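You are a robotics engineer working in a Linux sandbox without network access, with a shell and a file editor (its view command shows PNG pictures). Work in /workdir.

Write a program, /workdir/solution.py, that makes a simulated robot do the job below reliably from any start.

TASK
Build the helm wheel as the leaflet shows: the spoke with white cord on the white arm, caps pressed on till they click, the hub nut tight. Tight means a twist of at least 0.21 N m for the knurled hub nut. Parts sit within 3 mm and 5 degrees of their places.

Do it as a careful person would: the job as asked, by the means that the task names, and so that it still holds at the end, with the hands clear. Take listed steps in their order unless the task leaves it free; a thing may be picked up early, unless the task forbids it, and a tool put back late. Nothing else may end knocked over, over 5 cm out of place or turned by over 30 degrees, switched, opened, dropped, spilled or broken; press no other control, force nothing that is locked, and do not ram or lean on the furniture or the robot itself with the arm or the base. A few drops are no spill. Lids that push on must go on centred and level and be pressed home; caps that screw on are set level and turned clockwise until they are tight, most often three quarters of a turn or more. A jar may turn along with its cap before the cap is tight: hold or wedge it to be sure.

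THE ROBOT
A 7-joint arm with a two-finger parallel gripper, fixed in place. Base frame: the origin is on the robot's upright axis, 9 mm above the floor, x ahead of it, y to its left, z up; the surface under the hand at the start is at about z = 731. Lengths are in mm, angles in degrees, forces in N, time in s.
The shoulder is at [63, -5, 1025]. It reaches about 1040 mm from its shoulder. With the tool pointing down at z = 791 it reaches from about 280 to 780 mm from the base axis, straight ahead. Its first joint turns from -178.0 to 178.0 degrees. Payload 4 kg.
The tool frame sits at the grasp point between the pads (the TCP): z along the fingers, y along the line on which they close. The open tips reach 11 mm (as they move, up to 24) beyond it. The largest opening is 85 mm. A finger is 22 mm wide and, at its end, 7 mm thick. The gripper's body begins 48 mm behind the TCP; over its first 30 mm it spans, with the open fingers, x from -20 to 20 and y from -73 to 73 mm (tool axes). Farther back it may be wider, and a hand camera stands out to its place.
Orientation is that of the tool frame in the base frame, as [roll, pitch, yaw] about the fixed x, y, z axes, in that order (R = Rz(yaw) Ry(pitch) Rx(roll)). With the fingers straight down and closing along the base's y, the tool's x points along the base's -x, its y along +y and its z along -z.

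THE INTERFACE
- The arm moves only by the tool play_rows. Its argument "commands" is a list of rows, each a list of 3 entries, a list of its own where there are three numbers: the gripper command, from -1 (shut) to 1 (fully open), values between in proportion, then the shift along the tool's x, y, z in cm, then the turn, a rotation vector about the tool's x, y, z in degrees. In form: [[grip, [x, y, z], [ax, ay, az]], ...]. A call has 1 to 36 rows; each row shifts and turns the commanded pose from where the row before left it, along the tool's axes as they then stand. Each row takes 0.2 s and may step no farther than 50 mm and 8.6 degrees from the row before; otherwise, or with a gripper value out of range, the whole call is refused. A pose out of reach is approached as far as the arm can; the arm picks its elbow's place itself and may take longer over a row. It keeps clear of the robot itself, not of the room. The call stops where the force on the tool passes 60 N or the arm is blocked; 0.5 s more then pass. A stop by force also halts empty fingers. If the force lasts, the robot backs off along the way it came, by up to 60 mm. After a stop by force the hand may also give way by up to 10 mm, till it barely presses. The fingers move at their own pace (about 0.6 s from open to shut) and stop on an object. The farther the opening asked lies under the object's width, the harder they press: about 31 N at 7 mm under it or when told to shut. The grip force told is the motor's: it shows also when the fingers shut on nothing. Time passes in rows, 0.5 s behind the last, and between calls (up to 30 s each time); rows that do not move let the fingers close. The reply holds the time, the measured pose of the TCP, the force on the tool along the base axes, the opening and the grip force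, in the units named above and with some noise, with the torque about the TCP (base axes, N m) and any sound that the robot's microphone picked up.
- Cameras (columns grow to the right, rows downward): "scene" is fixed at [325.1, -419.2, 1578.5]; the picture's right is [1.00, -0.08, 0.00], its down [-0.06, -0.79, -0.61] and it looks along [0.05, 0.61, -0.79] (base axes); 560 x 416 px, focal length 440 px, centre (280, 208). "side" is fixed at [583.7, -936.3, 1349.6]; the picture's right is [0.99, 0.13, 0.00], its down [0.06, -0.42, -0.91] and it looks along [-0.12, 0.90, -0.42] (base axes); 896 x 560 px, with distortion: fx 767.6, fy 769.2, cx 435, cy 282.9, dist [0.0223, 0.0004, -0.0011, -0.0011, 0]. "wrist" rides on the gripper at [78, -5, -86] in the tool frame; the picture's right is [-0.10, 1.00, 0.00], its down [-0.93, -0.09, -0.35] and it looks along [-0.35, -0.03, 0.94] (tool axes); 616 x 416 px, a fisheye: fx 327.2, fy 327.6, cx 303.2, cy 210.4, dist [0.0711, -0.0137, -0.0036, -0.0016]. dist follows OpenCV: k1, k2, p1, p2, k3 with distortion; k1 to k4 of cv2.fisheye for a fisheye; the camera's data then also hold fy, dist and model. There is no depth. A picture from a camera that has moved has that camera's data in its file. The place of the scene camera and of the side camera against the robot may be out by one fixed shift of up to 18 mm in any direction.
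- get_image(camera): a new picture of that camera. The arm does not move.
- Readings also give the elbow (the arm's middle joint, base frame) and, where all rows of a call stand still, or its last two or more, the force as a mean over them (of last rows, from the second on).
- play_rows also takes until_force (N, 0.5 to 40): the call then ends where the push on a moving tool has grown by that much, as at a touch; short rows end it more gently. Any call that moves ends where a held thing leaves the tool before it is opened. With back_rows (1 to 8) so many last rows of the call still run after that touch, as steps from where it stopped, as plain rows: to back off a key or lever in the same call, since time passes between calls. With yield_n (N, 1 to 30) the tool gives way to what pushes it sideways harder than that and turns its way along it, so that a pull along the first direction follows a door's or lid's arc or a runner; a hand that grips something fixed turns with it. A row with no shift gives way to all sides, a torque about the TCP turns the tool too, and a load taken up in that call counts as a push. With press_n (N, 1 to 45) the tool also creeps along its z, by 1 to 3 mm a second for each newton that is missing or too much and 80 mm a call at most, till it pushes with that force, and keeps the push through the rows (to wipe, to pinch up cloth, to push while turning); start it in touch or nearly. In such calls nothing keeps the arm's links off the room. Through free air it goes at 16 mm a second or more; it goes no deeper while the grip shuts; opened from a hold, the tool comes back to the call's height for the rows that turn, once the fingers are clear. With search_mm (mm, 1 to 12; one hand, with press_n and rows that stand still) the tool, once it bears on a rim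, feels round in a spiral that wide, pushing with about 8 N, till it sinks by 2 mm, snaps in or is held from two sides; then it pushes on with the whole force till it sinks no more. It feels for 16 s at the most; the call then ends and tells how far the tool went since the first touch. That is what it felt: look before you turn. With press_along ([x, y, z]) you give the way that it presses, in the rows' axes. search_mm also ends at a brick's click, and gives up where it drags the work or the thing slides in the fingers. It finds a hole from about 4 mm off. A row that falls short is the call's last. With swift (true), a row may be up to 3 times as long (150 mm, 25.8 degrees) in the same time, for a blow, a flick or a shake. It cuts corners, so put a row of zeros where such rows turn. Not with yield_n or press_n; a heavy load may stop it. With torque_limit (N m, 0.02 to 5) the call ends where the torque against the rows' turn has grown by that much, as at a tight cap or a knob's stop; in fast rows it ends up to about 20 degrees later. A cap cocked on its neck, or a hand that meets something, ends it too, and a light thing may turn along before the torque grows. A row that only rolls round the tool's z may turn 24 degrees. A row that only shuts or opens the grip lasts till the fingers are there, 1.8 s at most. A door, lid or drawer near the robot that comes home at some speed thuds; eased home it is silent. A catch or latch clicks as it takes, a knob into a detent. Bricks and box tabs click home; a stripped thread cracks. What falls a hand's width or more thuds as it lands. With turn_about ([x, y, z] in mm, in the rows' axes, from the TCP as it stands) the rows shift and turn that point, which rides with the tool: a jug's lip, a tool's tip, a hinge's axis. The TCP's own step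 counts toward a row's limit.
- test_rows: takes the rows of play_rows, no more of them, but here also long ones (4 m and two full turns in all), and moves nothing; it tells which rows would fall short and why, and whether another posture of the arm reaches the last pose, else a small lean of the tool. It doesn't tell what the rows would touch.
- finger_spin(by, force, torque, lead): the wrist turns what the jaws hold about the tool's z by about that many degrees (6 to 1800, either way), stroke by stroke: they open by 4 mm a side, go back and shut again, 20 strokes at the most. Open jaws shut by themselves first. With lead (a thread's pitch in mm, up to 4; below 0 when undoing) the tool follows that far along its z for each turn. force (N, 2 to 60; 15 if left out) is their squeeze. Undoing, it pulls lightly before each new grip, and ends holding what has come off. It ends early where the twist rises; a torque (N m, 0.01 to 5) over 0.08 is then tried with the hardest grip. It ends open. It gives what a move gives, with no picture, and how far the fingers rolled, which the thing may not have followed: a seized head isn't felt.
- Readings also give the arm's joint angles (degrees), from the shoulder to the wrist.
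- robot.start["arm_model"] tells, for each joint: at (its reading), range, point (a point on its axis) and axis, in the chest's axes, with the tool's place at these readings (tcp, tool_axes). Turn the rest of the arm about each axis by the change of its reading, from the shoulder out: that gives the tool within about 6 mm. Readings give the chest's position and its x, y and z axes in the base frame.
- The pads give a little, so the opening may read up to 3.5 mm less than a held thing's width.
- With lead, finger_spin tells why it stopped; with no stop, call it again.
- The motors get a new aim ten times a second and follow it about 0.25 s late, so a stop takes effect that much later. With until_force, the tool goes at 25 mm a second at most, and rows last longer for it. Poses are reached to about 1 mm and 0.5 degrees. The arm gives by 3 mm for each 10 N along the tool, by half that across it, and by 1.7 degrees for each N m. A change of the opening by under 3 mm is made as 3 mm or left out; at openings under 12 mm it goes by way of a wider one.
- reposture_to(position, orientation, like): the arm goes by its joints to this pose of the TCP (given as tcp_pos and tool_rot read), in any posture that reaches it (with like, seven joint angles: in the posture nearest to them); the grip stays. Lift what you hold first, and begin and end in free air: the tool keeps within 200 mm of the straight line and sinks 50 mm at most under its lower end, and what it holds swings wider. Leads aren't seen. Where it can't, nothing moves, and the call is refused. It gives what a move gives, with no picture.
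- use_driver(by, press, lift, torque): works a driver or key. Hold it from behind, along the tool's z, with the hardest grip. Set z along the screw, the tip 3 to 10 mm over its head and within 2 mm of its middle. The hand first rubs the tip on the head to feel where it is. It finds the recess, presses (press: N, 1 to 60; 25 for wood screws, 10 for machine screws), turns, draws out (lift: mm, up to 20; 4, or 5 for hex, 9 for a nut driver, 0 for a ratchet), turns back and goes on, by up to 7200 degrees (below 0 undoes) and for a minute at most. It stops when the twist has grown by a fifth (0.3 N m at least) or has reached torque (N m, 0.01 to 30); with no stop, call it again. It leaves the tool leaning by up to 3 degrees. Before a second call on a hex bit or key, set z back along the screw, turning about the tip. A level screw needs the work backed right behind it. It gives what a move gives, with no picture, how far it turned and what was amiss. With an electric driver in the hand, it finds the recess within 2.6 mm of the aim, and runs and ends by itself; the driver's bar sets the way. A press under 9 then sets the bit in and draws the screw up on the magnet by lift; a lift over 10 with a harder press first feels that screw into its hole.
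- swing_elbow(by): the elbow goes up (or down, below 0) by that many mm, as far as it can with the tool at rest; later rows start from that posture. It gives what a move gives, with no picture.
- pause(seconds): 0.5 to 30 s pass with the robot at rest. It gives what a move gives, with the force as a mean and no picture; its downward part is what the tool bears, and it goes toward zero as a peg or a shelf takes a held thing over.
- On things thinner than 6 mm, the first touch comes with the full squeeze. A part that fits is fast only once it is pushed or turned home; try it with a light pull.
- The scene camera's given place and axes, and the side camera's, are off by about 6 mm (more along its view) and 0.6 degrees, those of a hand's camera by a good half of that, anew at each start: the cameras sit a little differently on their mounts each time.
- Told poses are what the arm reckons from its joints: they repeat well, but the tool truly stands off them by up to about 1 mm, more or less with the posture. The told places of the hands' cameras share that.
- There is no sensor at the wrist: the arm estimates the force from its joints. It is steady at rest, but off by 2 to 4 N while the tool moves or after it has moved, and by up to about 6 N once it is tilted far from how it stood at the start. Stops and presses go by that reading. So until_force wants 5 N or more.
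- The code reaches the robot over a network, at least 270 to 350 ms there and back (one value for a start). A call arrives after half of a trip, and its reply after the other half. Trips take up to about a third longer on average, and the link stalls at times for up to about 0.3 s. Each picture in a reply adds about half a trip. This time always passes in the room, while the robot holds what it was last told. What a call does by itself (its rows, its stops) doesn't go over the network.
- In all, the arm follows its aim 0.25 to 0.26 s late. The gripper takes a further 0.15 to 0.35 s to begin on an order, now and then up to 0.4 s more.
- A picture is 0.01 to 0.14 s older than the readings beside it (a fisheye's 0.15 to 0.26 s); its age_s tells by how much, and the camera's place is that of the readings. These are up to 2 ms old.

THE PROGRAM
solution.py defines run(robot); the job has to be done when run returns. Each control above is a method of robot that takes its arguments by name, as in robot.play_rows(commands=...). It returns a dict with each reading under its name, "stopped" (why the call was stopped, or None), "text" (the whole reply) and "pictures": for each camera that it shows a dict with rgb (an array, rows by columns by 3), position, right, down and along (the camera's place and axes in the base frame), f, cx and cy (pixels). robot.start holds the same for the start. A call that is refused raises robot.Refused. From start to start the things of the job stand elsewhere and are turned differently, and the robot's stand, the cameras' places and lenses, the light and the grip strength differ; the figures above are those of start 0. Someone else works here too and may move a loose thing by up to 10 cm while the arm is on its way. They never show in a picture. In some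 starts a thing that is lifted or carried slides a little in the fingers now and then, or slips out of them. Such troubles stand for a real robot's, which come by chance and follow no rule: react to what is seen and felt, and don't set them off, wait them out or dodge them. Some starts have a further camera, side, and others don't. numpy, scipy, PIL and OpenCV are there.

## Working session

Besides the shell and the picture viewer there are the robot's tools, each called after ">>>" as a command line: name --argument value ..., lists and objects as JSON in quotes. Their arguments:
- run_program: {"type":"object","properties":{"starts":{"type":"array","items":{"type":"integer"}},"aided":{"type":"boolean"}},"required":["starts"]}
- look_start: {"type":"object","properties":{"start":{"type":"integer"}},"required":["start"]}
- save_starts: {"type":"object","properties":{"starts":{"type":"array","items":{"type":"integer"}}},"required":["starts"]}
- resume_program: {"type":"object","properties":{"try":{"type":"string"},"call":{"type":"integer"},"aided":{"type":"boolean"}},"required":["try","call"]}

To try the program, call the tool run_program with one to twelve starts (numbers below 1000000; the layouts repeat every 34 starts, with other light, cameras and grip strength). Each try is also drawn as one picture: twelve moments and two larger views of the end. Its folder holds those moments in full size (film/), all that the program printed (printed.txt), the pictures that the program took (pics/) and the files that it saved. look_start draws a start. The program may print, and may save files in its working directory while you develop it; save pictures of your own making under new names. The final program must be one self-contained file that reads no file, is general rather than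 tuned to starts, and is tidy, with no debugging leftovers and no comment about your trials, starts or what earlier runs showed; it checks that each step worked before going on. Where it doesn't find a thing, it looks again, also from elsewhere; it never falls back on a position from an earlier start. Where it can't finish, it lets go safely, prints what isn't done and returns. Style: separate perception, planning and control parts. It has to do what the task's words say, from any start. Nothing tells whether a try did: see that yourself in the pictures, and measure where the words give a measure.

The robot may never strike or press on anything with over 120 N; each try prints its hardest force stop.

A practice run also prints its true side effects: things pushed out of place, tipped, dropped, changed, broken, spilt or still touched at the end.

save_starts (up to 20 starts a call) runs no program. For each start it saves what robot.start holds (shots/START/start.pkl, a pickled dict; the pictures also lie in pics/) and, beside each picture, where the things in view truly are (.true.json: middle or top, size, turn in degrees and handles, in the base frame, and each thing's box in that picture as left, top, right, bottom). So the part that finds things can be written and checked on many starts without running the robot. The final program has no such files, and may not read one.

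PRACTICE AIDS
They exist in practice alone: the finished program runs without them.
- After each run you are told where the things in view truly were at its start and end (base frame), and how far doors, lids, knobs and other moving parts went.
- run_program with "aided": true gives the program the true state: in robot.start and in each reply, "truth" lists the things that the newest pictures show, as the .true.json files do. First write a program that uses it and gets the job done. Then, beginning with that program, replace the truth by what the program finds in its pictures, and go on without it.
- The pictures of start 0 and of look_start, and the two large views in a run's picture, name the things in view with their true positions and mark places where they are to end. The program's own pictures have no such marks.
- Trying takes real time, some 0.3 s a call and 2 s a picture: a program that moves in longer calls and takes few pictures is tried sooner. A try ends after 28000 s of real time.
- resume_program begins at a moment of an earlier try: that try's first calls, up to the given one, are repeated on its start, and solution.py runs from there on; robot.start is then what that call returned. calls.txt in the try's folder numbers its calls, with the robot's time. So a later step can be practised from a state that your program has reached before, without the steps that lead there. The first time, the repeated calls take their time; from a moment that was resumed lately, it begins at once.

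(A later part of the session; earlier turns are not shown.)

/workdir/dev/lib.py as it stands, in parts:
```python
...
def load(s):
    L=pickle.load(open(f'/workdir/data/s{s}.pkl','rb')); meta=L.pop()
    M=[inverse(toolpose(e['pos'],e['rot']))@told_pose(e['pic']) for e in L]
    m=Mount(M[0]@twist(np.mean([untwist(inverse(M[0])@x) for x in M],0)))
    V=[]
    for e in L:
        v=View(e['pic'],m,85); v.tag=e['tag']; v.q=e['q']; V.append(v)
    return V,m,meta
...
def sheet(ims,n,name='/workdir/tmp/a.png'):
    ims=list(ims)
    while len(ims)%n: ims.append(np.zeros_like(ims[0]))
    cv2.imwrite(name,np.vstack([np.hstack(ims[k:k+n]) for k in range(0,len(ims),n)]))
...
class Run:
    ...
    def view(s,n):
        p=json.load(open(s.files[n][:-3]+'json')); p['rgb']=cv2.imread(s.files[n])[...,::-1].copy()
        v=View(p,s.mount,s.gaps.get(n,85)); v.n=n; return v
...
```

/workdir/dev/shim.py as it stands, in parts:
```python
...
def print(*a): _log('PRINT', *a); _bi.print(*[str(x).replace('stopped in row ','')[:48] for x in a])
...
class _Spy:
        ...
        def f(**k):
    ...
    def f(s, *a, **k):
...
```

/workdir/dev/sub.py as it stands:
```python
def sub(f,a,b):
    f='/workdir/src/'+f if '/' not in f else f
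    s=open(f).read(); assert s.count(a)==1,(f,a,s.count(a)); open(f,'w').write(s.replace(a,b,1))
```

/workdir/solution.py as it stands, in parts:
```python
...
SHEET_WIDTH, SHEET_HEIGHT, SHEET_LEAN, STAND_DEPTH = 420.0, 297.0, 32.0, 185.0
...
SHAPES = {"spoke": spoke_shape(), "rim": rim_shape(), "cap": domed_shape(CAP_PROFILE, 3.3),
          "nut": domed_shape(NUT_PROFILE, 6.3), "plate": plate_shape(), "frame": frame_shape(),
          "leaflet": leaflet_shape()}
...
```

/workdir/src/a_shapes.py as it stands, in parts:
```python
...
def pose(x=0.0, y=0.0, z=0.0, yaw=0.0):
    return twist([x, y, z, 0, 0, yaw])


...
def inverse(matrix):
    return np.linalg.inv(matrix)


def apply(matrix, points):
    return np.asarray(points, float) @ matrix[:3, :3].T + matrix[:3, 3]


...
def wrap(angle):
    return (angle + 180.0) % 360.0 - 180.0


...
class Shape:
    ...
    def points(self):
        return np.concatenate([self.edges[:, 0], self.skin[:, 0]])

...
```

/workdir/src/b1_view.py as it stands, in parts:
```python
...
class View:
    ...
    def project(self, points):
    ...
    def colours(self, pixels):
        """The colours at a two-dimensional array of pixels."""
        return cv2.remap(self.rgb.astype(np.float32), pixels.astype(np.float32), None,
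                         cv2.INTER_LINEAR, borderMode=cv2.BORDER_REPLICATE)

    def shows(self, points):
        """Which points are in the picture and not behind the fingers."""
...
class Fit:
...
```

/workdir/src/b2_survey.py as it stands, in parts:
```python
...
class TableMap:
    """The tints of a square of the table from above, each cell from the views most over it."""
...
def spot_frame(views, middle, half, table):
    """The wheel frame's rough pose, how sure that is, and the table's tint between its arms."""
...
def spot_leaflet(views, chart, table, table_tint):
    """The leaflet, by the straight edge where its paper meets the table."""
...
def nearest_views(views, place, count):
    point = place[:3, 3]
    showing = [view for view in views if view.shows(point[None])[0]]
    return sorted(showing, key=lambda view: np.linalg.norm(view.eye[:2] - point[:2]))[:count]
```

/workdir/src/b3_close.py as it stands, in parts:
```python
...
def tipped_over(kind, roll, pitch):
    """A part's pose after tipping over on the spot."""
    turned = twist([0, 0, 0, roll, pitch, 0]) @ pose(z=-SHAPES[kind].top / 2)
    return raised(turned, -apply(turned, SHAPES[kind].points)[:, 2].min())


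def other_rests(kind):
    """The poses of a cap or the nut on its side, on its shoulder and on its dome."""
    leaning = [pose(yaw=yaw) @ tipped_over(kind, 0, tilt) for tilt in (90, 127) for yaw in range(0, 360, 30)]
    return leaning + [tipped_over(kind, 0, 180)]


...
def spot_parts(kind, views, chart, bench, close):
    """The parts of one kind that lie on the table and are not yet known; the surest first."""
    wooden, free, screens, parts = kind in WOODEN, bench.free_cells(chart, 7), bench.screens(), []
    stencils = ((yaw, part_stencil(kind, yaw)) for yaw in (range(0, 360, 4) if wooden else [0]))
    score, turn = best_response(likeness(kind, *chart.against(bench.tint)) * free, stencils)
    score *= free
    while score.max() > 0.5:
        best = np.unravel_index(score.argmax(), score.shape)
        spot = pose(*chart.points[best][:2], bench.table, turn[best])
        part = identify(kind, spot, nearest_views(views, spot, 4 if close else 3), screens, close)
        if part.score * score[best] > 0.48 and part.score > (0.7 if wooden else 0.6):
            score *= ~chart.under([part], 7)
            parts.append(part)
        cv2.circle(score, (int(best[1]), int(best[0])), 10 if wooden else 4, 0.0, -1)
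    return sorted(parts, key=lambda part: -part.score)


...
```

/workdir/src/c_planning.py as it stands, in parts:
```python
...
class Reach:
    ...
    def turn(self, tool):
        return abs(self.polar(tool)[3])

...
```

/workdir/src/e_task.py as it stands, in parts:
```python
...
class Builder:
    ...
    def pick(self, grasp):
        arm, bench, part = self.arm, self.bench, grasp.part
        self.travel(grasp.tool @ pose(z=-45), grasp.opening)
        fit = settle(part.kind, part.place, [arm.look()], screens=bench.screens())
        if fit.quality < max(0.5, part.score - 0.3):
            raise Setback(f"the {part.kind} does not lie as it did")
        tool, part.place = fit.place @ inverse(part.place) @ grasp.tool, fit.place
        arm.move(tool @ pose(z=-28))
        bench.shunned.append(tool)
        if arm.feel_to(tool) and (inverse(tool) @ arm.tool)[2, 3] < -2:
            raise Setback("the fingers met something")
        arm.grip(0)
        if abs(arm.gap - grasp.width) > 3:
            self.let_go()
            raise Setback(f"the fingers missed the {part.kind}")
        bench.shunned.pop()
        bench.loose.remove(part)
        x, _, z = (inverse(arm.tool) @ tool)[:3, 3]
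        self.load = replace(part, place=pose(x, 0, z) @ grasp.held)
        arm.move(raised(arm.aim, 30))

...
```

View /workdir/tmp/a.png

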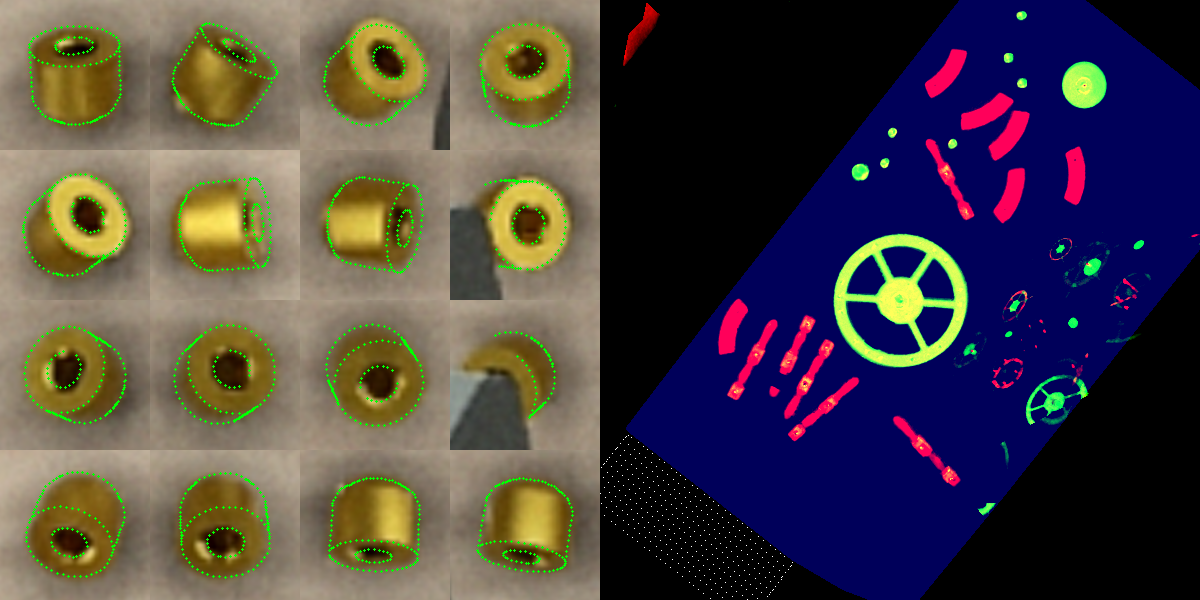

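```bash
cd /workdir && python3 - <<'E'
exec(open('/workdir/dev/sub.py').read())
sub('b3_close.py','''    leaning = [pose(yaw=yaw) @ tipped_over(kind, 0, tilt) for tilt in (90, 127) for yaw in range(0, 360, 30)]''','''    leaning = [pose(z=-sag, yaw=yaw) @ tipped_over(kind, 0, tilt)
               for tilt, sag in ((90, 0), (127, 1.6)) for yaw in range(0, 360, 30)]''')
sub('b2_survey.py','''    best = np.unravel_index(score.argmax(), score.shape)
    guess = pose(*chart.points[best][:2], table, turn[best])
    views = nearest_views(views, guess, 6)
    for search in ((25, 12, 0, 0, 0, 3), (5, 5, 0, 0, 0, 1)):
        fit = fit_shape(SHAPES["leaflet"], guess, views, (10, 10, 0, 0, 0, 3), search)
        guess = fit.place
    return fit
''','''    fits = []
    for _ in range(8):
        best = np.unravel_index(score.argmax(), score.shape)
        fit = Fit(pose(*chart.points[best][:2], table, turn[best]), 0.0, 0)
        score[abs(wrap(turn - turn[best])) < 25] *= np.linalg.norm(
            apply(inverse(fit.place), chart.points[abs(wrap(turn - turn[best])) < 25]) * (0.2, 1, 0), axis=1) > 40
        for search in ((30, 12, 0, 0, 0, 3), (15, 5, 0, 0, 0, 1)):
            fit = fit_shape(SHAPES["leaflet"], fit.place, nearest_views(views, fit.place, 6),
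                            (10, 10, 0, 0, 0, 3), search)
        fits.append(fit)
    return max(fits, key=lambda fit: fit.quality * (fit.count > 200))
''')
sub('b2_survey.py','''        score[abs(wrap(turn - turn[best])) < 25] *= np.linalg.norm(
            apply(inverse(fit.place), chart.points[abs(wrap(turn - turn[best])) < 25]) * (0.2, 1, 0), axis=1) > 40
''','''        score[(abs(apply(inverse(fit.place), chart.points))[..., :2] < (200, 40)).all(-1)] = -1
''')
sub('e_task.py','max(0.5, part.score - 0.3)','0.5')
E
cat > dev/t_leaf.py <<'E'
__name__='x'; exec(open('/workdir/dev/t_close.py').read())
_f=fit_shape; last=[]
def fit_shape(*a,**k): f=_f(*a,**k); last.append(f); return f
def go(tag,V,F,tt):
    last.clear(); t0=time.time(); f=spot_leaflet(V,TableMap(V,F[:3,3],560,F[2,3]+3),F[2,3],tt)
    print(tag,'%.0fs'%(time.time()-t0),apply(inverse(f.place),F[:3,3]).round(),' '.join('%.2f/%d'%(x.quality,x.count) for x in last[1::2]),flush=True)
if sys.argv[1]=='old':
    cal=pickle.load(open('data/cal.pkl','rb'))
    for s in [0,4,8,12,13,31]:
        V,m,meta=load(s); m.true,T=cal[s]; V=V[:11]; go(s,V,T,spot_frame(V,T[:3,3],160,T[2,3])[2])
else:
    for d in sorted(glob.glob(f'runs/{sys.argv[1]}*')):
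        R=Run(d[5:]); b=[b for b in R.benches if b['leaflet'] is not None][0]; n=b['pic']; go(d[5:],[R.view(k) for k in range(n-12,n+1)],b['frame'],b['tint'])
E
export OMP_NUM_THREADS=1; (timeout 570 python3 dev/t_leaf.py old > tmp/o1 2>&1 &  timeout 570 python3 dev/t_leaf.py 010 > tmp/o2 2>&1; wait); cat tmp/o1 tmp/o2
```

```text
0 6s [ 268. -243.    0.] 0.78/717 0.49/190 0.78/337 0.62/416 0.85/227 0.58/254 0.37/298 0.34/525
4 6s [-145. -153.   -0.] 0.79/598 0.76/161 0.55/437 0.78/155 0.78/144 0.30/169 0.13/223 0.35/144
8 6s [ -35. -603.    0.] 0.65/517 0.57/508 0.71/402 0.75/255 0.88/110 0.15/369 0.38/455 0.58/302
12 6s [ 113. -205.    0.] 0.56/781 0.63/330 0.65/196 0.31/422 0.38/343 0.59/283 0.78/353 0.54/510
13 6s [ -11. -231.   -0.] 0.84/551 0.19/395 0.46/232 0.76/158 0.38/203 0.59/381 0.35/488 0.23/146
31 6s [  15. -215.    0.] 0.77/581 0.54/499 0.58/284 0.57/209 0.74/243 0.41/259 0.36/529 0.63/134
010_start0 6s [ 241. -243.   -0.] 0.80/695 0.47/201 0.73/442 0.61/653 0.83/242 0.55/273 0.44/256 0.36/585
010_start1 6s [  -9. -232.    0.] 0.79/599 0.55/255 0.61/517 0.41/300 0.74/292 0.29/137 0.52/537 0.35/272
010_start14 6s [ -59. -203.   -0.] 0.83/441 0.67/340 0.61/500 0.62/222 0.73/170 0.36/117 0.18/287 0.32/449
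010_start21 6s [  -2. -170.    0.] 0.83/446 0.55/297 0.51/401 0.55/522 0.46/244 0.82/189 0.14/287 0.37/449
010_start22 6s [ -16. -243.   -0.] 0.78/572 0.52/396 0.63/542 0.67/200 0.82/149 0.77/212 0.37/527 0.57/249
010_start3 6s [-125. -174.    0.] 0.77/477 0.71/258 0.63/193 0.51/625 0.66/229 0.30/175 0.33/399 0.53/262
010_start4 6s [-145. -153.    0.] 0.74/273 0.76/586 0.81/142 0.57/505 0.34/231 0.63/202 0.30/178 0.33/488
010_start9 6s [ 125. -140.    0.] 0.69/757 0.50/503 0.57/251 0.31/418 0.09/465 0.43/442 0.46/340 0.77/337
```

```bash
cd /workdir && cat > tmp/t.py <<'E'
__name__='x'; exec(open('/workdir/dev/t_close.py').read())
cal=pickle.load(open('data/cal.pkl','rb')); ims=[]
rise=np.array([0,np.sin(np.radians(SHEET_LEAN)),np.cos(np.radians(SHEET_LEAN))])
u,w=np.meshgrid(np.arange(-280,280,1.5),np.arange(340,-50,-1.5)); P=u[...,None]*[1,0,0]+w[...,None]*rise
for s in [0,12,8,9]:
    V,m,meta=load(s); m.true,T=cal[s]; V=V[:11]; tt=spot_frame(V,T[:3,3],160,T[2,3])[2]
    L=pickle.load(open('data/parts.pkl','rb'))[s][0]; print(s,apply(inverse(L),T[:3,3]).round())
    for v in sorted(V,key=lambda v:-v.shows(apply(L,P[::9,::9])).sum())[:4]:
        im=(v.colours(v.project(apply(L,P)))*v.shows(apply(L,P))[...,None])[...,::-1].astype(np.uint8).copy(); cv2.rectangle(im,(47,29),(327,227),(0,255,0)); ims.append(im)
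sheet(ims,4)
E
python3 tmp/t.py
```

```text
0 [ -92. -179.   -0.]
12 [ -78. -240.   -0.]
8 [ -37. -249.   -0.]
9 [ -71. -286.    0.]
```

View /workdir/tmp/a.png

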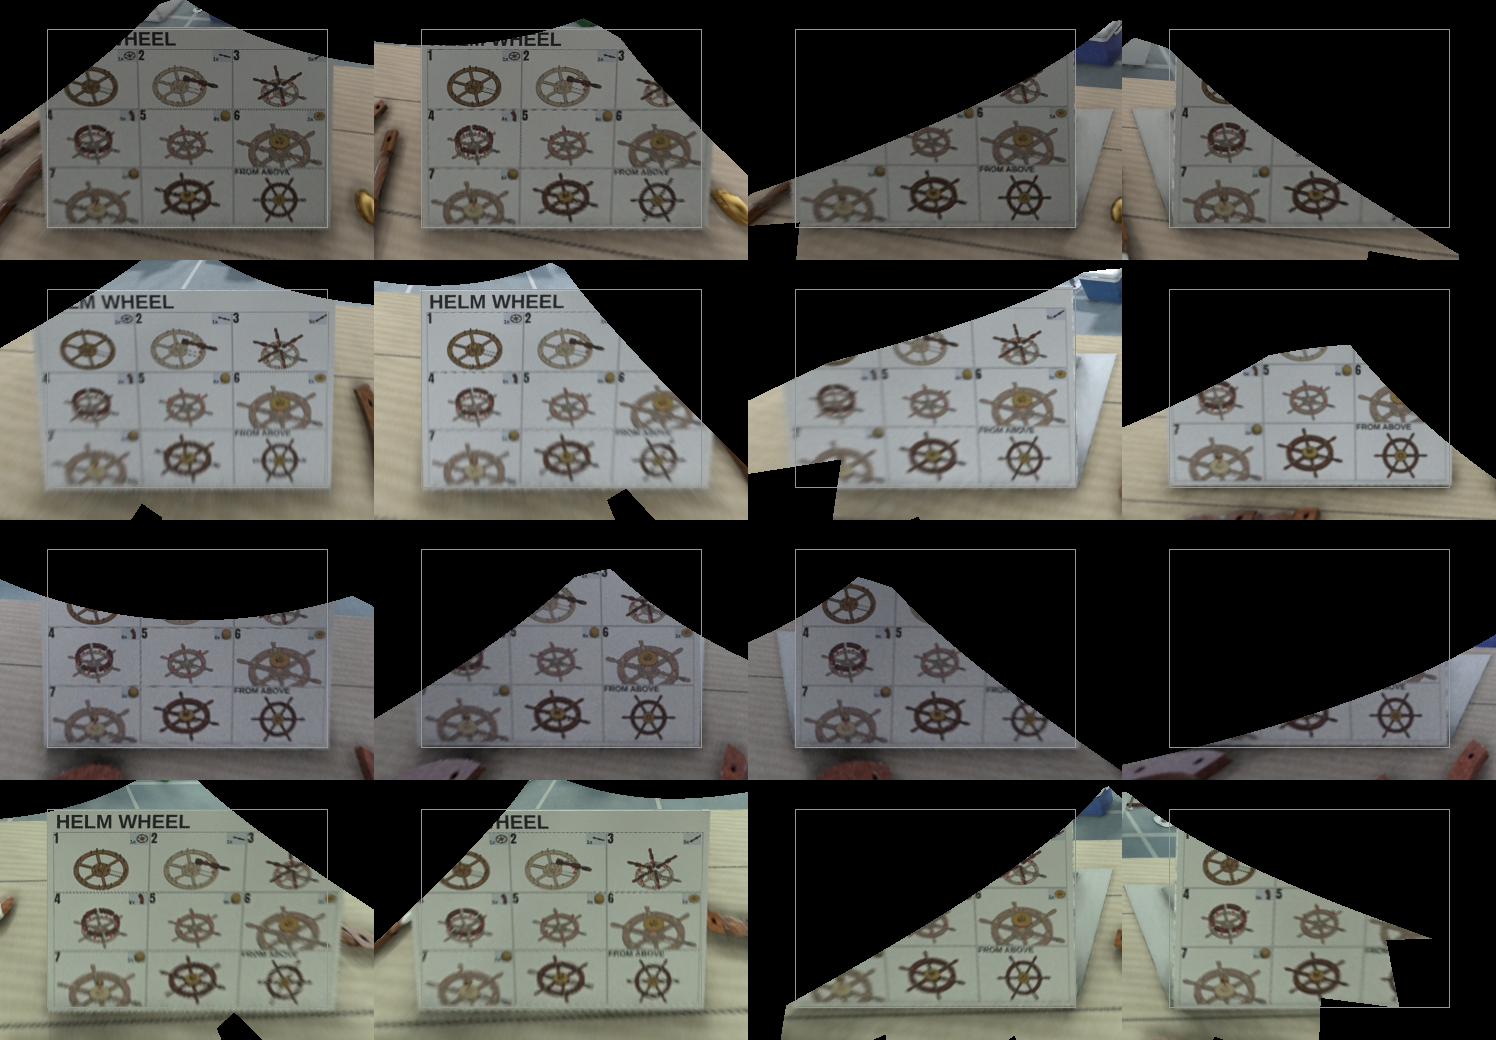

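```bash
cd /workdir && ls && wc -l src/* && cat build.sh && cat src/a_shapes.py
```

```text
build.sh
data
dev
old
pics
runs
shots
solution.py
src
start0
tmp
  351 src/a_shapes.py
  210 src/b1_view.py
  158 src/b2_survey.py
  276 src/b3_close.py
  506 src/c_planning.py
  134 src/d_control.py
  426 src/e_task.py
 2061 total
#!/bin/bash
# ./build.sh -> final ; ./build.sh dev [extra.py] -> with logging shim
cd /workdir
if [ "$1" = dev ]; then cat src/*.py $2 dev/shim.py > solution.py; else cat src/*.py > solution.py; fi
python3 -c "import ast;ast.parse(open('/workdir/solution.py').read())" && wc -l solution.py
"""Builds the helm wheel: king spoke, spokes, rim pieces, pin caps, hub plate, hub nut.

Lengths are in mm and angles in degrees. A pose is a 4 x 4 matrix in the base frame.
The file has five parts: shapes, perception, planning, control and the job itself.
"""
from contextlib import suppress
from dataclasses import dataclass, replace
from itertools import product

import cv2
import numpy as np
from scipy import ndimage
from scipy.optimize import least_squares
from scipy.spatial import cKDTree
from scipy.spatial.transform import Rotation


# ======================================================================================
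# Shapes: poses, and what the things of the kit look like
# ======================================================================================

def pose(x=0.0, y=0.0, z=0.0, yaw=0.0):
    return twist([x, y, z, 0, 0, yaw])


def twist(six):
    """The pose with this shift and this rotation vector; for several rows, several poses."""
    six = np.asarray(six, float)
    out = np.tile(np.eye(4), six.shape[:-1] + (1, 1))
    out[..., :3, :3] = Rotation.from_rotvec(six[..., 3:], degrees=True).as_matrix()
    out[..., :3, 3] = six[..., :3]
    return out


def untwist(matrix):
    return np.r_[matrix[:3, 3], Rotation.from_matrix(matrix[:3, :3]).as_rotvec(degrees=True)]


def inverse(matrix):
    return np.linalg.inv(matrix)


def apply(matrix, points):
    return np.asarray(points, float) @ matrix[:3, :3].T + matrix[:3, 3]


def raised(matrix, height):
    return pose(z=height) @ matrix


def heading(vector):
    return float(np.degrees(np.arctan2(vector[1], vector[0])))


def yaw_of(matrix):
    return heading(matrix[:2, 0])


def wrap(angle):
    return (angle + 180.0) % 360.0 - 180.0


def direction(angle):
    angle = np.radians(angle)
    return np.stack([np.cos(angle), np.sin(angle), np.zeros_like(angle)], -1)


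def unit(vectors):
    return vectors / np.maximum(np.linalg.norm(vectors, axis=-1, keepdims=True), 1e-9)


def angle_between(first, second):
    return float(np.degrees(np.arccos(np.clip(unit(first) @ unit(second), -1, 1))))


def apart(first, second):
    """The distance between two points, seen from above."""
    return float(np.linalg.norm(first[:2] - second[:2]))


UP = np.array([0.0, 0.0, 1.0])

BASE_THICK = 4.0            # the flat part of the wheel frame
WOOD_THICK = 20.0
PIN_CIRCLE = 121.0
INNER_PIN_CIRCLE = 35.0
PIN_TOP = 22.0
OUTER_PIN_TOP = 30.0        # the pins that take the caps
STUD_TOP, STUD_WIDTH, THREAD_PITCH = 54.0, 12.0, 1.75
BORE, COUNTERSINK, BEVEL = 3.6, 0.6, 0.6
RIM_HOLE_ANGLE = 16.0
RIM_END_GAP = 11.2          # from the middle of a spoke to the end of a rim piece
NECK = [(-70, 6.5), (-67, 8.8), (-63, 6.7), (-51.5, 9.7), (-42, 8.9), (-34, 7.6), (-26, 6.6),
        (-20, 9), (-17, 6.5)]
HANDLE = [(17, 6.5), (20, 9), (26, 6.6), (36, 7.4), (48, 8.8), (59, 9.7), (66, 9.4), (72, 8.2),
          (76, 6.0), (78.7, 3.2), (79.6, 0)]
CORD = (31.0, 55.0)         # where the white cord lies along the king spoke
CAP_PROFILE = [(0, 7.9), (9.7, 7.9), (11.4, 7.1), (13, 5), (13.8, 2.5), (14, 0)]
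NUT_PROFILE = [(0, 15.7), (13.1, 15.7), (13.4, 13.6), (17.5, 12.8), (21.1, 10.4), (23.8, 6.8), (25.4, 0)]
PLATE_PROFILE = [(0, 45), (2, 45), (5, 14), (16, 14)]
WOODEN, DOMED = ("spoke", "rim"), ("cap", "nut")
SHEET_WIDTH, SHEET_HEIGHT, SHEET_LEAN, STAND_DEPTH = 420.0, 297.0, 32.0, 185.0


class Shape:
    """A rigid thing in its own axes, z up from its foot.

    `edges` samples its sharp edges (point, normals of the two faces), `skin` its round
    faces (point, normal), and `inside` tells which points lie within it.
    """

    def __init__(self, inside=lambda points: False, top=0.0, bevel=0.0):
        self.inside, self.top, self.bevel = inside, top, bevel
        self.edges, self.skin = np.zeros((0, 3, 3)), np.zeros((0, 2, 3))

    @property
    def points(self):
        return np.concatenate([self.edges[:, 0], self.skin[:, 0]])

    def add_edge(self, points, first, second):
        new = np.stack(np.broadcast_arrays(points, first, second), 1)
        self.edges = np.concatenate([self.edges, new])

    def add_wall(self, points, normals, low, high):
        """The upper and, unless `low` is None, the lower edge of an upright wall."""
        for height, face in ((high, UP), (low, -UP))[:1 if low is None else 2]:
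            corner, between = points + height * UP, unit(normals + face)
            if self.bevel:
                self.add_edge(corner - self.bevel * face, normals, between)
                self.add_edge(corner - self.bevel * normals, between, face)
            else:
                self.add_edge(corner, normals, face)

    def add_hole(self, centre):
        """The dark bore under a countersunk hole."""
        out = direction(np.arange(0, 360, 15.0))
        self.add_edge(np.r_[centre, WOOD_THICK - COUNTERSINK] + BORE * out, -out, UP)

    def add_arc(self, centre, radius, low, high, span=(0, 360), hollow=False, step=2.0):
        count = max(int(np.radians(span[1] - span[0]) * radius / step), 4)
        out = direction(span[0] + (np.arange(count) + 0.5) / count * (span[1] - span[0]))
        self.add_wall(np.r_[centre, 0] + radius * out, -out if hollow else out, low, high)

    def add_side(self, start, end, low, high, step=2.0):
        """A straight wall that has the material on its left."""
        start, end = np.r_[start[:2], 0.0], np.r_[end[:2], 0.0]
        count = max(int(np.linalg.norm(end - start) / step), 2)
        points = start + np.outer((np.arange(count) + 0.5) / count, end - start)
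        self.add_wall(points, np.cross(unit(end - start), UP), low, high)

    def add_turned(self, profile, place=np.eye(4), step=1.5):
        """A turned face, given as (height, radius) along the z of `place`."""
        out = direction(np.arange(0, 360, 6.0))
        for first, second in zip(np.array(profile[:-1], float), np.array(profile[1:], float)):
            rise, growth = unit(second - first)
            count = max(round(np.linalg.norm(second - first) / step), 1)
            for share in (np.arange(count) + 0.5) / count:
                height, radius = first + share * (second - first)
                points = apply(place, radius * out + height * UP)
                normals = (rise * out - growth * UP) @ place[:3, :3].T
                self.skin = np.concatenate([self.skin, np.stack([points, normals], 1)])

    def joined(self, other, place):
        """This shape with another one set on it."""
        back, mine = inverse(place), self.inside
        both = Shape(lambda p: mine(p) | other.inside(apply(back, p)),
                     max(self.top, apply(place, other.points)[:, 2].max()))
        for name in ("edges", "skin"):
            moved = getattr(other, name) @ place[:3, :3].T
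            moved[:, 0] += place[:3, 3]
            setattr(both, name, np.concatenate([getattr(self, name), moved]))
        return both


def within(values, low, high):
    return (values > low) & (values < high)


def radius_at(profile, height):
    return np.interp(height, *zip(*profile), left=0, right=0)


def spoke_shape():
    """Origin under the outer hole, x toward the handle."""
    blocks, half = [(-97.8, -70.2), (-16.9, 16.9)], 9.8

    def inside(p):
        x, y, z = p[..., 0], p[..., 1], p[..., 2] - WOOD_THICK / 2
        square = (abs(y) < 10) & (abs(z) < 10) & (within(x, *blocks[0]) | within(x, *blocks[1]))
        return square | (np.hypot(y, z) < radius_at(NECK + HANDLE, x))

    shape = Shape(inside, WOOD_THICK, BEVEL)
    for start, end in blocks:
        corners = [(start, -half), (end, -half), (end, half), (start, half)]
        for k in range(4):
            shape.add_side(corners[k - 1], corners[k], 0, WOOD_THICK)
    for x in (0, INNER_PIN_CIRCLE - PIN_CIRCLE):
        shape.add_hole((x, 0))
    for profile in (NECK[1:-1], HANDLE[1:]):
        shape.add_turned(profile, twist([0, 0, WOOD_THICK / 2, 0, 90, 0]), step=2.5)
    return shape


def rim_shape():
    """Origin under the middle of the arc, y toward its outer side."""
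    inner, outer, centre = 106.45, 135.55, np.array([0, -PIN_CIRCLE])

    def inside(p):
        x, y = abs(p[..., 0]), p[..., 1] + PIN_CIRCLE
        return (within(np.hypot(x, y), inner, outer) & within(p[..., 2], 0, WOOD_THICK)
                & (0.5 * y - 0.866 * x > RIM_END_GAP))

    shape, ends = Shape(inside, WOOD_THICK, BEVEL), {}
    for radius in (inner, outer):
        half = 30 - np.degrees(np.arcsin(RIM_END_GAP / radius))
        span = (90 - half, 90 + half)
        shape.add_arc(centre, radius, 0, WOOD_THICK, span, hollow=radius == inner)
        ends[radius] = centre + radius * direction(np.array(span))[:, :2]
    shape.add_side(ends[inner][0], ends[outer][0], 0, WOOD_THICK, step=1.2)
    shape.add_side(ends[outer][1], ends[inner][1], 0, WOOD_THICK, step=1.2)
    for angle in (90 - RIM_HOLE_ANGLE, 90 + RIM_HOLE_ANGLE):
        shape.add_hole(centre + PIN_CIRCLE * direction(angle)[:2])
    return shape


def turned_solid(profile, bore=-1.0):
    return Shape(lambda p: within(np.hypot(p[..., 0], p[..., 1]), bore, radius_at(profile, p[..., 2])),
                 profile[-1][0])


def domed_shape(profile, bore):
    shape, out = turned_solid(profile), direction(np.arange(0, 360, 8.0))
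    shape.add_turned(profile, step=1.0)
    shape.add_edge(profile[0][1] * out, out, -UP)
    shape.add_edge(bore * out[::2], -out[::2], -UP)
    slopes = unit(np.diff(profile, axis=0))
    for (height, radius), below, above in zip(profile[1:], slopes, slopes[1:]):
        shape.add_edge(radius * out + height * UP, below[0] * out - below[1] * UP,
                       above[0] * out - above[1] * UP)
    return shape


def plate_shape():
    shape = turned_solid(PLATE_PROFILE, bore=7.5)
    (_, _), (brim, radius), (_, _), (top, boss) = PLATE_PROFILE
    shape.add_arc((0, 0), radius, 0, brim)
    shape.add_arc((0, 0), boss, None, top)
    shape.add_arc((0, 0), 6.7, None, top, hollow=True)
    return shape


def frame_shape():
    """Origin under the stud, x along the white arm."""
    hub, inner, outer, boss = 45.8, 108.7, 132.6, 16.0
    deck = BASE_THICK + WOOD_THICK

    def inside(p):
        x, y, z = p[..., 0], p[..., 1], p[..., 2]
        radius = np.hypot(x, y)
        aside = radius * np.sin((np.arctan2(y, x) + np.pi / 6) % (np.pi / 3) - np.pi / 6)
        flat = (radius < hub) | (radius > inner) | (abs(aside) < 7) | ((abs(y) < 13) & (x > 0))
        return (z > 0) & ((flat & (radius < outer) & (z < BASE_THICK))
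                          | ((radius < boss) & (z < deck)) | ((radius < 6) & (z < STUD_TOP)))

    shape = Shape(inside, STUD_TOP)
    shape.add_arc((0, 0), outer, 0, BASE_THICK, step=3)
    for angle in range(0, 360, 60):
        arm, half = pose(yaw=angle), 13 if angle == 0 else 7
        shape.add_arc((0, 0), inner, 0, BASE_THICK, (angle + 8, angle + 52), hollow=True, step=3)
        shape.add_arc((0, 0), hub, 0, BASE_THICK, (angle + 17, angle + 43))
        shape.add_side(*apply(arm, [(48, -half, 0), (107, -half, 0)]), 0, BASE_THICK, step=3)
        shape.add_side(*apply(arm, [(107, half, 0), (48, half, 0)]), 0, BASE_THICK, step=3)
    return shape


def leaflet_shape():
    """Origin in the middle of the sheet's lower edge; the sheet leans toward y."""
    rise = np.array([0, np.sin(np.radians(SHEET_LEAN)), np.cos(np.radians(SHEET_LEAN))])
    across, half = np.array([1.0, 0, 0]), SHEET_WIDTH / 2
    face = np.cross(across, rise)

    def inside(p):
        return ((abs(p[..., 0]) < half) & (p @ face < 0) & (p[..., 1] < STAND_DEPTH)
                & within(p[..., 2], 0, SHEET_HEIGHT * rise[2]))

    shape = Shape(inside, SHEET_HEIGHT * rise[2])
    level = np.outer(np.arange(3 - half, half, 6), across)
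    sloping = np.outer(np.arange(3, SHEET_HEIGHT, 6), rise)
    for points, out in ((level, -rise), (level + SHEET_HEIGHT * rise, rise),
                        (sloping - half * across, -across), (sloping + half * across, across)):
        shape.add_edge(points, face, out)
    return shape


SHAPES = {"spoke": spoke_shape(), "rim": rim_shape(), "cap": domed_shape(CAP_PROFILE, 3.3),
          "nut": domed_shape(NUT_PROFILE, 6.3), "plate": plate_shape(), "frame": frame_shape(),
          "leaflet": leaflet_shape()}


def hull_points(kind):
    """Points on a thing's edges and its top, for keeping clear of it."""
    shape, spacing = SHAPES[kind], {"frame": 8, "leaflet": 14}.get(kind, 5)
    low, high = shape.points.min(0), shape.points.max(0)
    columns = np.stack(np.meshgrid(*(np.arange(low[k] + 1, high[k], spacing) for k in (0, 1)),
                                   np.linspace(shape.top - 0.2, 0.2, 40)), -1).reshape(-1, 40, 3)
    solid = shape.inside(columns)
    points = np.r_[shape.points, columns[solid.any(1), solid.argmax(1)[solid.any(1)]]]
    points = points[np.unique(np.rint(points / spacing), axis=0, return_index=True)[1]]
    if kind == "frame":
        arms = np.arange(0, 360, 60.0)
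        pins = ((PIN_CIRCLE, 0, OUTER_PIN_TOP), (PIN_CIRCLE, 30 - RIM_HOLE_ANGLE, PIN_TOP), (6, 0, STUD_TOP),
                (PIN_CIRCLE, 30 + RIM_HOLE_ANGLE, PIN_TOP), (INNER_PIN_CIRCLE, 0, PIN_TOP))
        points = np.concatenate([points] + [radius * direction(arms + turn) + top * UP
                                            for radius, turn, top in pins])
    return points


def body_points(kind, spacing=2.5):
    """Points all through a thing."""
    shape = SHAPES[kind]
    low, high = shape.points.min(0), np.r_[shape.points.max(0)[:2], shape.top]
    grid = np.stack(np.meshgrid(*(np.arange(a + 1, b, spacing) for a, b in zip(low, high))), -1)
    return np.random.default_rng(0).permutation(grid[shape.inside(grid)])


HULLS = {kind: hull_points(kind) for kind in SHAPES}
BODIES = {kind: body_points(kind) for kind in SHAPES if kind != "leaflet"}


@dataclass(eq=False)
class Part:
    kind: str
    place: np.ndarray
    score: float = 1.0      # how sure the sighting is
    king: bool = False

    @property
    def hull(self):
        return apply(self.place, HULLS[self.kind])

    @property
    def body(self):
        return apply(self.place, BODIES[self.kind])

    @property
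    def tilt(self):
        return angle_between(self.place[:3, 2], UP)

    @property
    def tipped(self):
        return self.tilt > 45
```

```bash
cd /workdir && cat src/b1_view.py
```

```text
# ======================================================================================
# Perception
# ======================================================================================

def fingertip(gap):
    """How far the finger tips reach beyond the TCP at this opening."""
    return float(np.interp(gap, [0, 15, 30, 45, 60, 75, 85], [24.3, 24, 23, 21.2, 18.4, 14.5, 11]))


def told_pose(picture):
    """The pose of a picture's camera as the robot tells it: x right, y down, z along."""
    left, _, right = np.linalg.svd(np.c_[picture["right"], picture["down"], picture["along"]])
    out = np.eye(4)
    out[:3, :3], out[:3, 3] = left @ right, picture["position"]
    return out


class Mount:
    """Where the hand camera sits on the tool: as told, and as found by calibration."""

    def __init__(self, told):
        self.told, self.true = told, told


class View:
    """A picture; for the hand camera with its mount and the opening of the fingers."""

    def __init__(self, picture, mount=Mount(np.eye(4)), gap=None):
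        self.rgb, self.mount, self.gap = np.asarray(picture["rgb"]), mount, gap
        self.tool = told_pose(picture) @ inverse(mount.told)
        self.focal = np.array([picture["f"], picture.get("fy", picture["f"])])
        self.centre = np.array([picture["cx"], picture["cy"]])
        self.fisheye = picture.get("model") == "fisheye"
        self.dist = np.array(picture.get("dist", np.zeros(5)), float)

    @property
    def camera(self):
        return self.tool @ self.mount.true

    @property
    def eye(self):
        return self.camera[:3, 3]

    def project(self, points):
        x, y, z = np.moveaxis(apply(inverse(self.camera), points), -1, 0)
        if self.fisheye:
            off_axis = np.maximum(np.hypot(x, y), 1e-9)
            angle = np.minimum(np.arctan2(off_axis, z), 1.4)
            scale = angle * np.polyval(np.r_[self.dist[::-1], 1], angle ** 2) / off_axis
            x, y = x * scale, y * scale
        else:
            k1, k2, p1, p2, k3 = self.dist
            x, y = x / np.maximum(z, 1), y / np.maximum(z, 1)
            r2 = np.minimum(x * x + y * y, 3)
            scale = np.polyval([k3, k2, k1, 1], r2)
            x, y = (x * scale + 2 * p1 * x * y + p2 * (r2 + 2 * x * x),
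                    y * scale + 2 * p2 * x * y + p1 * (r2 + 2 * y * y))
        return np.stack([x, y], -1) * self.focal + self.centre

    def colours(self, pixels):
        """The colours at a two-dimensional array of pixels."""
        return cv2.remap(self.rgb.astype(np.float32), pixels.astype(np.float32), None,
                         cv2.INTER_LINEAR, borderMode=cv2.BORDER_REPLICATE)

    def shows(self, points):
        """Which points are in the picture and not behind the fingers."""
        pixels = self.project(points)
        rows, columns = self.rgb.shape[:2]
        shown = within(pixels[..., 0], 4, columns - 5) & within(pixels[..., 1], 4, rows - 5)
        shown &= np.linalg.norm((pixels - self.centre) / self.focal, axis=-1) < 1.05
        if self.gap is None:
            return shown
        eye = self.mount.true[:3, 3]
        rays = apply(inverse(self.tool), points[shown]) - eye
        rays[abs(rays) < 1e-6] = 1e-6
        half, tip = self.gap / 2, fingertip(self.gap)
        boxes = [((-12, half - 0.7, tip - 39), (12, half + 9, tip + 1)),
                 ((-9, half, tip - 50), (9, half + 12, tip - 14)),
                 ((-21, half - 1.5, tip - 62), (21, half + 20, tip - 37)),
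                 ((-21, 0.85 * half, -90), (21, half + 40, tip - 50))]
        free = np.ones(len(rays), bool)
        for box in boxes:
            for side in (1, -1):
                hits = (np.array(box) * (1, side, 1) - eye)[:, None] / rays
                enter, leave = hits.min(0).max(-1), hits.max(0).min(-1)
                free &= (enter > leave) | (enter > 1)
        shown[shown] = free
        return shown


def hidden_by(shape, place, points, eye):
    """Which points lie behind a thing, seen from the eye."""
    back = inverse(place)
    points, eye = apply(back, points), apply(back, eye)
    rays = unit(eye - points)
    climb = np.maximum(rays[:, 2], 0.25)
    first = np.maximum(-points[:, 2] / climb, 0) + 2.5
    last = np.maximum((shape.top - points[:, 2]) / climb, first)
    steps = first + np.linspace(0, 1, 24)[:, None] ** 1.5 * (last - first)
    return shape.inside(points + steps[..., None] * rays).any(0)


def outline(shape, place, view, screens=()):
    """Points on the edges that a view shows of a thing, and the edges' directions."""
    eye = apply(inverse(place), view.eye)
    points, first, second = shape.edges.swapaxes(0, 1)
    rays = unit(eye - points)
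    facing = np.stack([(first * rays).sum(1), (second * rays).sum(1)])
    sharp = (first * second).sum(1) < 0.3
    keep = (facing.max(0) > 0) & ((facing.min(0) <= 0) | (sharp & (facing.min(0) > 0.15)))
    skin, normals = shape.skin.swapaxes(0, 1)
    rays = unit(eye - skin)
    grazing = within((normals * rays).sum(1), -0.03, 0.06)
    points = np.concatenate([points[keep], skin[grazing]])
    along = unit(np.concatenate([np.cross(first, second)[keep], np.cross(normals, rays)[grazing]]))
    keep = view.shows(apply(place, points))
    for screen in [(shape, place), *screens]:
        keep[keep] = ~hidden_by(*screen, apply(place, points[keep]), view.eye)
    return points[keep], along[keep]


class EdgeScan:
    """How strong an edge the pictures show across each point of a thing's outline."""

    STEP = 0.5      # pixels between samples
    FAINT = 0.03    # relative change of colour per pixel that counts as an edge

    def __init__(self, shape, place, views, screens, reach):
        self.offsets = np.arange(-reach, reach + 0.01, self.STEP)
        strengths, slopes = [np.zeros((0, len(self.offsets)))], [np.zeros((0, 6))]
        for view in views:
            points, along = outline(shape, place, view, screens)
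            if len(points) == 0:
                continue
            pixels = view.project(apply(place, points))
            along = unit(view.project(apply(place, points + 0.1 * along)) - pixels)
            across = along[:, ::-1] * (1, -1)
            lines = pixels[:, None] + self.offsets[:, None] * across[:, None]
            colours = sum(view.colours(lines + k * along[:, None]) for k in (-1.2, 0, 1.2)) / 3
            strengths.append(self.edge_strength(colours))
            moved = [view.project(apply(place @ twist(0.01 * axis), points)) for axis in np.eye(6)]
            slopes.append(((np.array(moved) - pixels) * across).sum(-1).T / 0.01)
        self.strength, self.slope = np.concatenate(strengths), np.concatenate(slopes)

    def edge_strength(self, colours):
        change = ndimage.gaussian_filter1d(colours, 0.7 / self.STEP, 1, order=1, mode="nearest")
        level = ndimage.gaussian_filter1d(colours, 5 / self.STEP, 1, mode="nearest") + 15
        red, green, blue = np.moveaxis(change / level / self.STEP, -1, 0)
        return np.sqrt(((red + green + blue) / 3) ** 2 + 2 * (red - green) ** 2 + (green - blue) ** 2)

    def best_move(self, spans):
        """The move (a twist) within these spans that lays most of the outline on edges."""
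        chance = np.random.default_rng(0)
        some = chance.permutation(len(self.slope))[:700]
        worth = self.strength[some] / (self.strength[some] + 2 * self.FAINT)
        worth = ndimage.gaussian_filter1d(worth, 0.8 / self.STEP, 1)
        count = min(14 ** np.count_nonzero(spans), 4000)
        moves = chance.uniform(-1, 1, (count, 6)) * spans
        for spread in (0.25, 0.15, 0.1, 0.05, 0):
            index = np.rint((moves @ self.slope[some].T - self.offsets[0]) / self.STEP).astype(int)
            score = worth[np.arange(len(some)), index.clip(0, len(self.offsets) - 1)].sum(1)
            best = moves[np.argsort(-score)[:3 + count // 100]]
            moves = best.repeat(15, 0)
            moves = np.r_[best, np.clip(chance.normal(moves, spread * spans), -spans, spans)]
        return best[0]

    def misses(self, move, tolerance):
        """How far, in pixels, the nearest clear edge lies from each point after a move."""
        left, middle, right = self.strength[:, :-2], self.strength[:, 1:-1], self.strength[:, 2:]
        peak = (middle >= left) & (middle > right) & (middle > self.FAINT)
        shift = 0.5 * (left - right) / np.minimum(left - 2 * middle + right, -1e-9)
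        miss = self.offsets[1:-1] + self.STEP * shift * peak - (self.slope @ move)[:, None]
        worth = peak * middle * np.exp(-0.5 * (miss / tolerance) ** 2)
        best = np.arange(len(miss)), worth.argmax(1)
        return np.where(peak[best], miss[best], 99.0)


@dataclass
class Fit:
    place: np.ndarray
    quality: float      # the share of the outline that lies on edges
    count: int          # how many points of the outline were in view


def fit_shape(shape, guess, views, leeway, search=None, screens=()):
    """Lays a thing's outline on the edges in the views.

    `leeway` tells how far off the guess may be along and about the thing's own axes,
    `search` how widely to look for it first, `screens` what else hides it.
    """
    place, stiffness = guess, np.diag(1 / np.maximum(leeway, 1e-3) ** 2)
    if search is not None:
        scan = EdgeScan(shape, place, views, screens, 30)
        if len(scan.slope):
            place = place @ twist(scan.best_move(np.array(search, float)))
    for tolerances in ((3, 2.5, 2, 1.5), (1.5, 1.2, 1, 1)):
        scan, move = EdgeScan(shape, place, views, screens, 9), np.zeros(6)
        if len(scan.slope) < 10:
            return Fit(guess, 0.0, 0)
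        drift = untwist(inverse(guess) @ place)
        for tolerance in tolerances:
            miss = scan.misses(move, tolerance)
            weight = 0.5 * np.clip(1 - (miss / (2 * tolerance)) ** 2, 0, 1) ** 2
            pull = scan.slope.T * weight
            move += np.linalg.solve(pull @ scan.slope + stiffness,
                                    pull @ miss - stiffness @ (drift + move))
        place = place @ twist(move)
    return Fit(place, float(np.mean(abs(scan.misses(move, 1)) < 1.2)), len(scan.slope))
```

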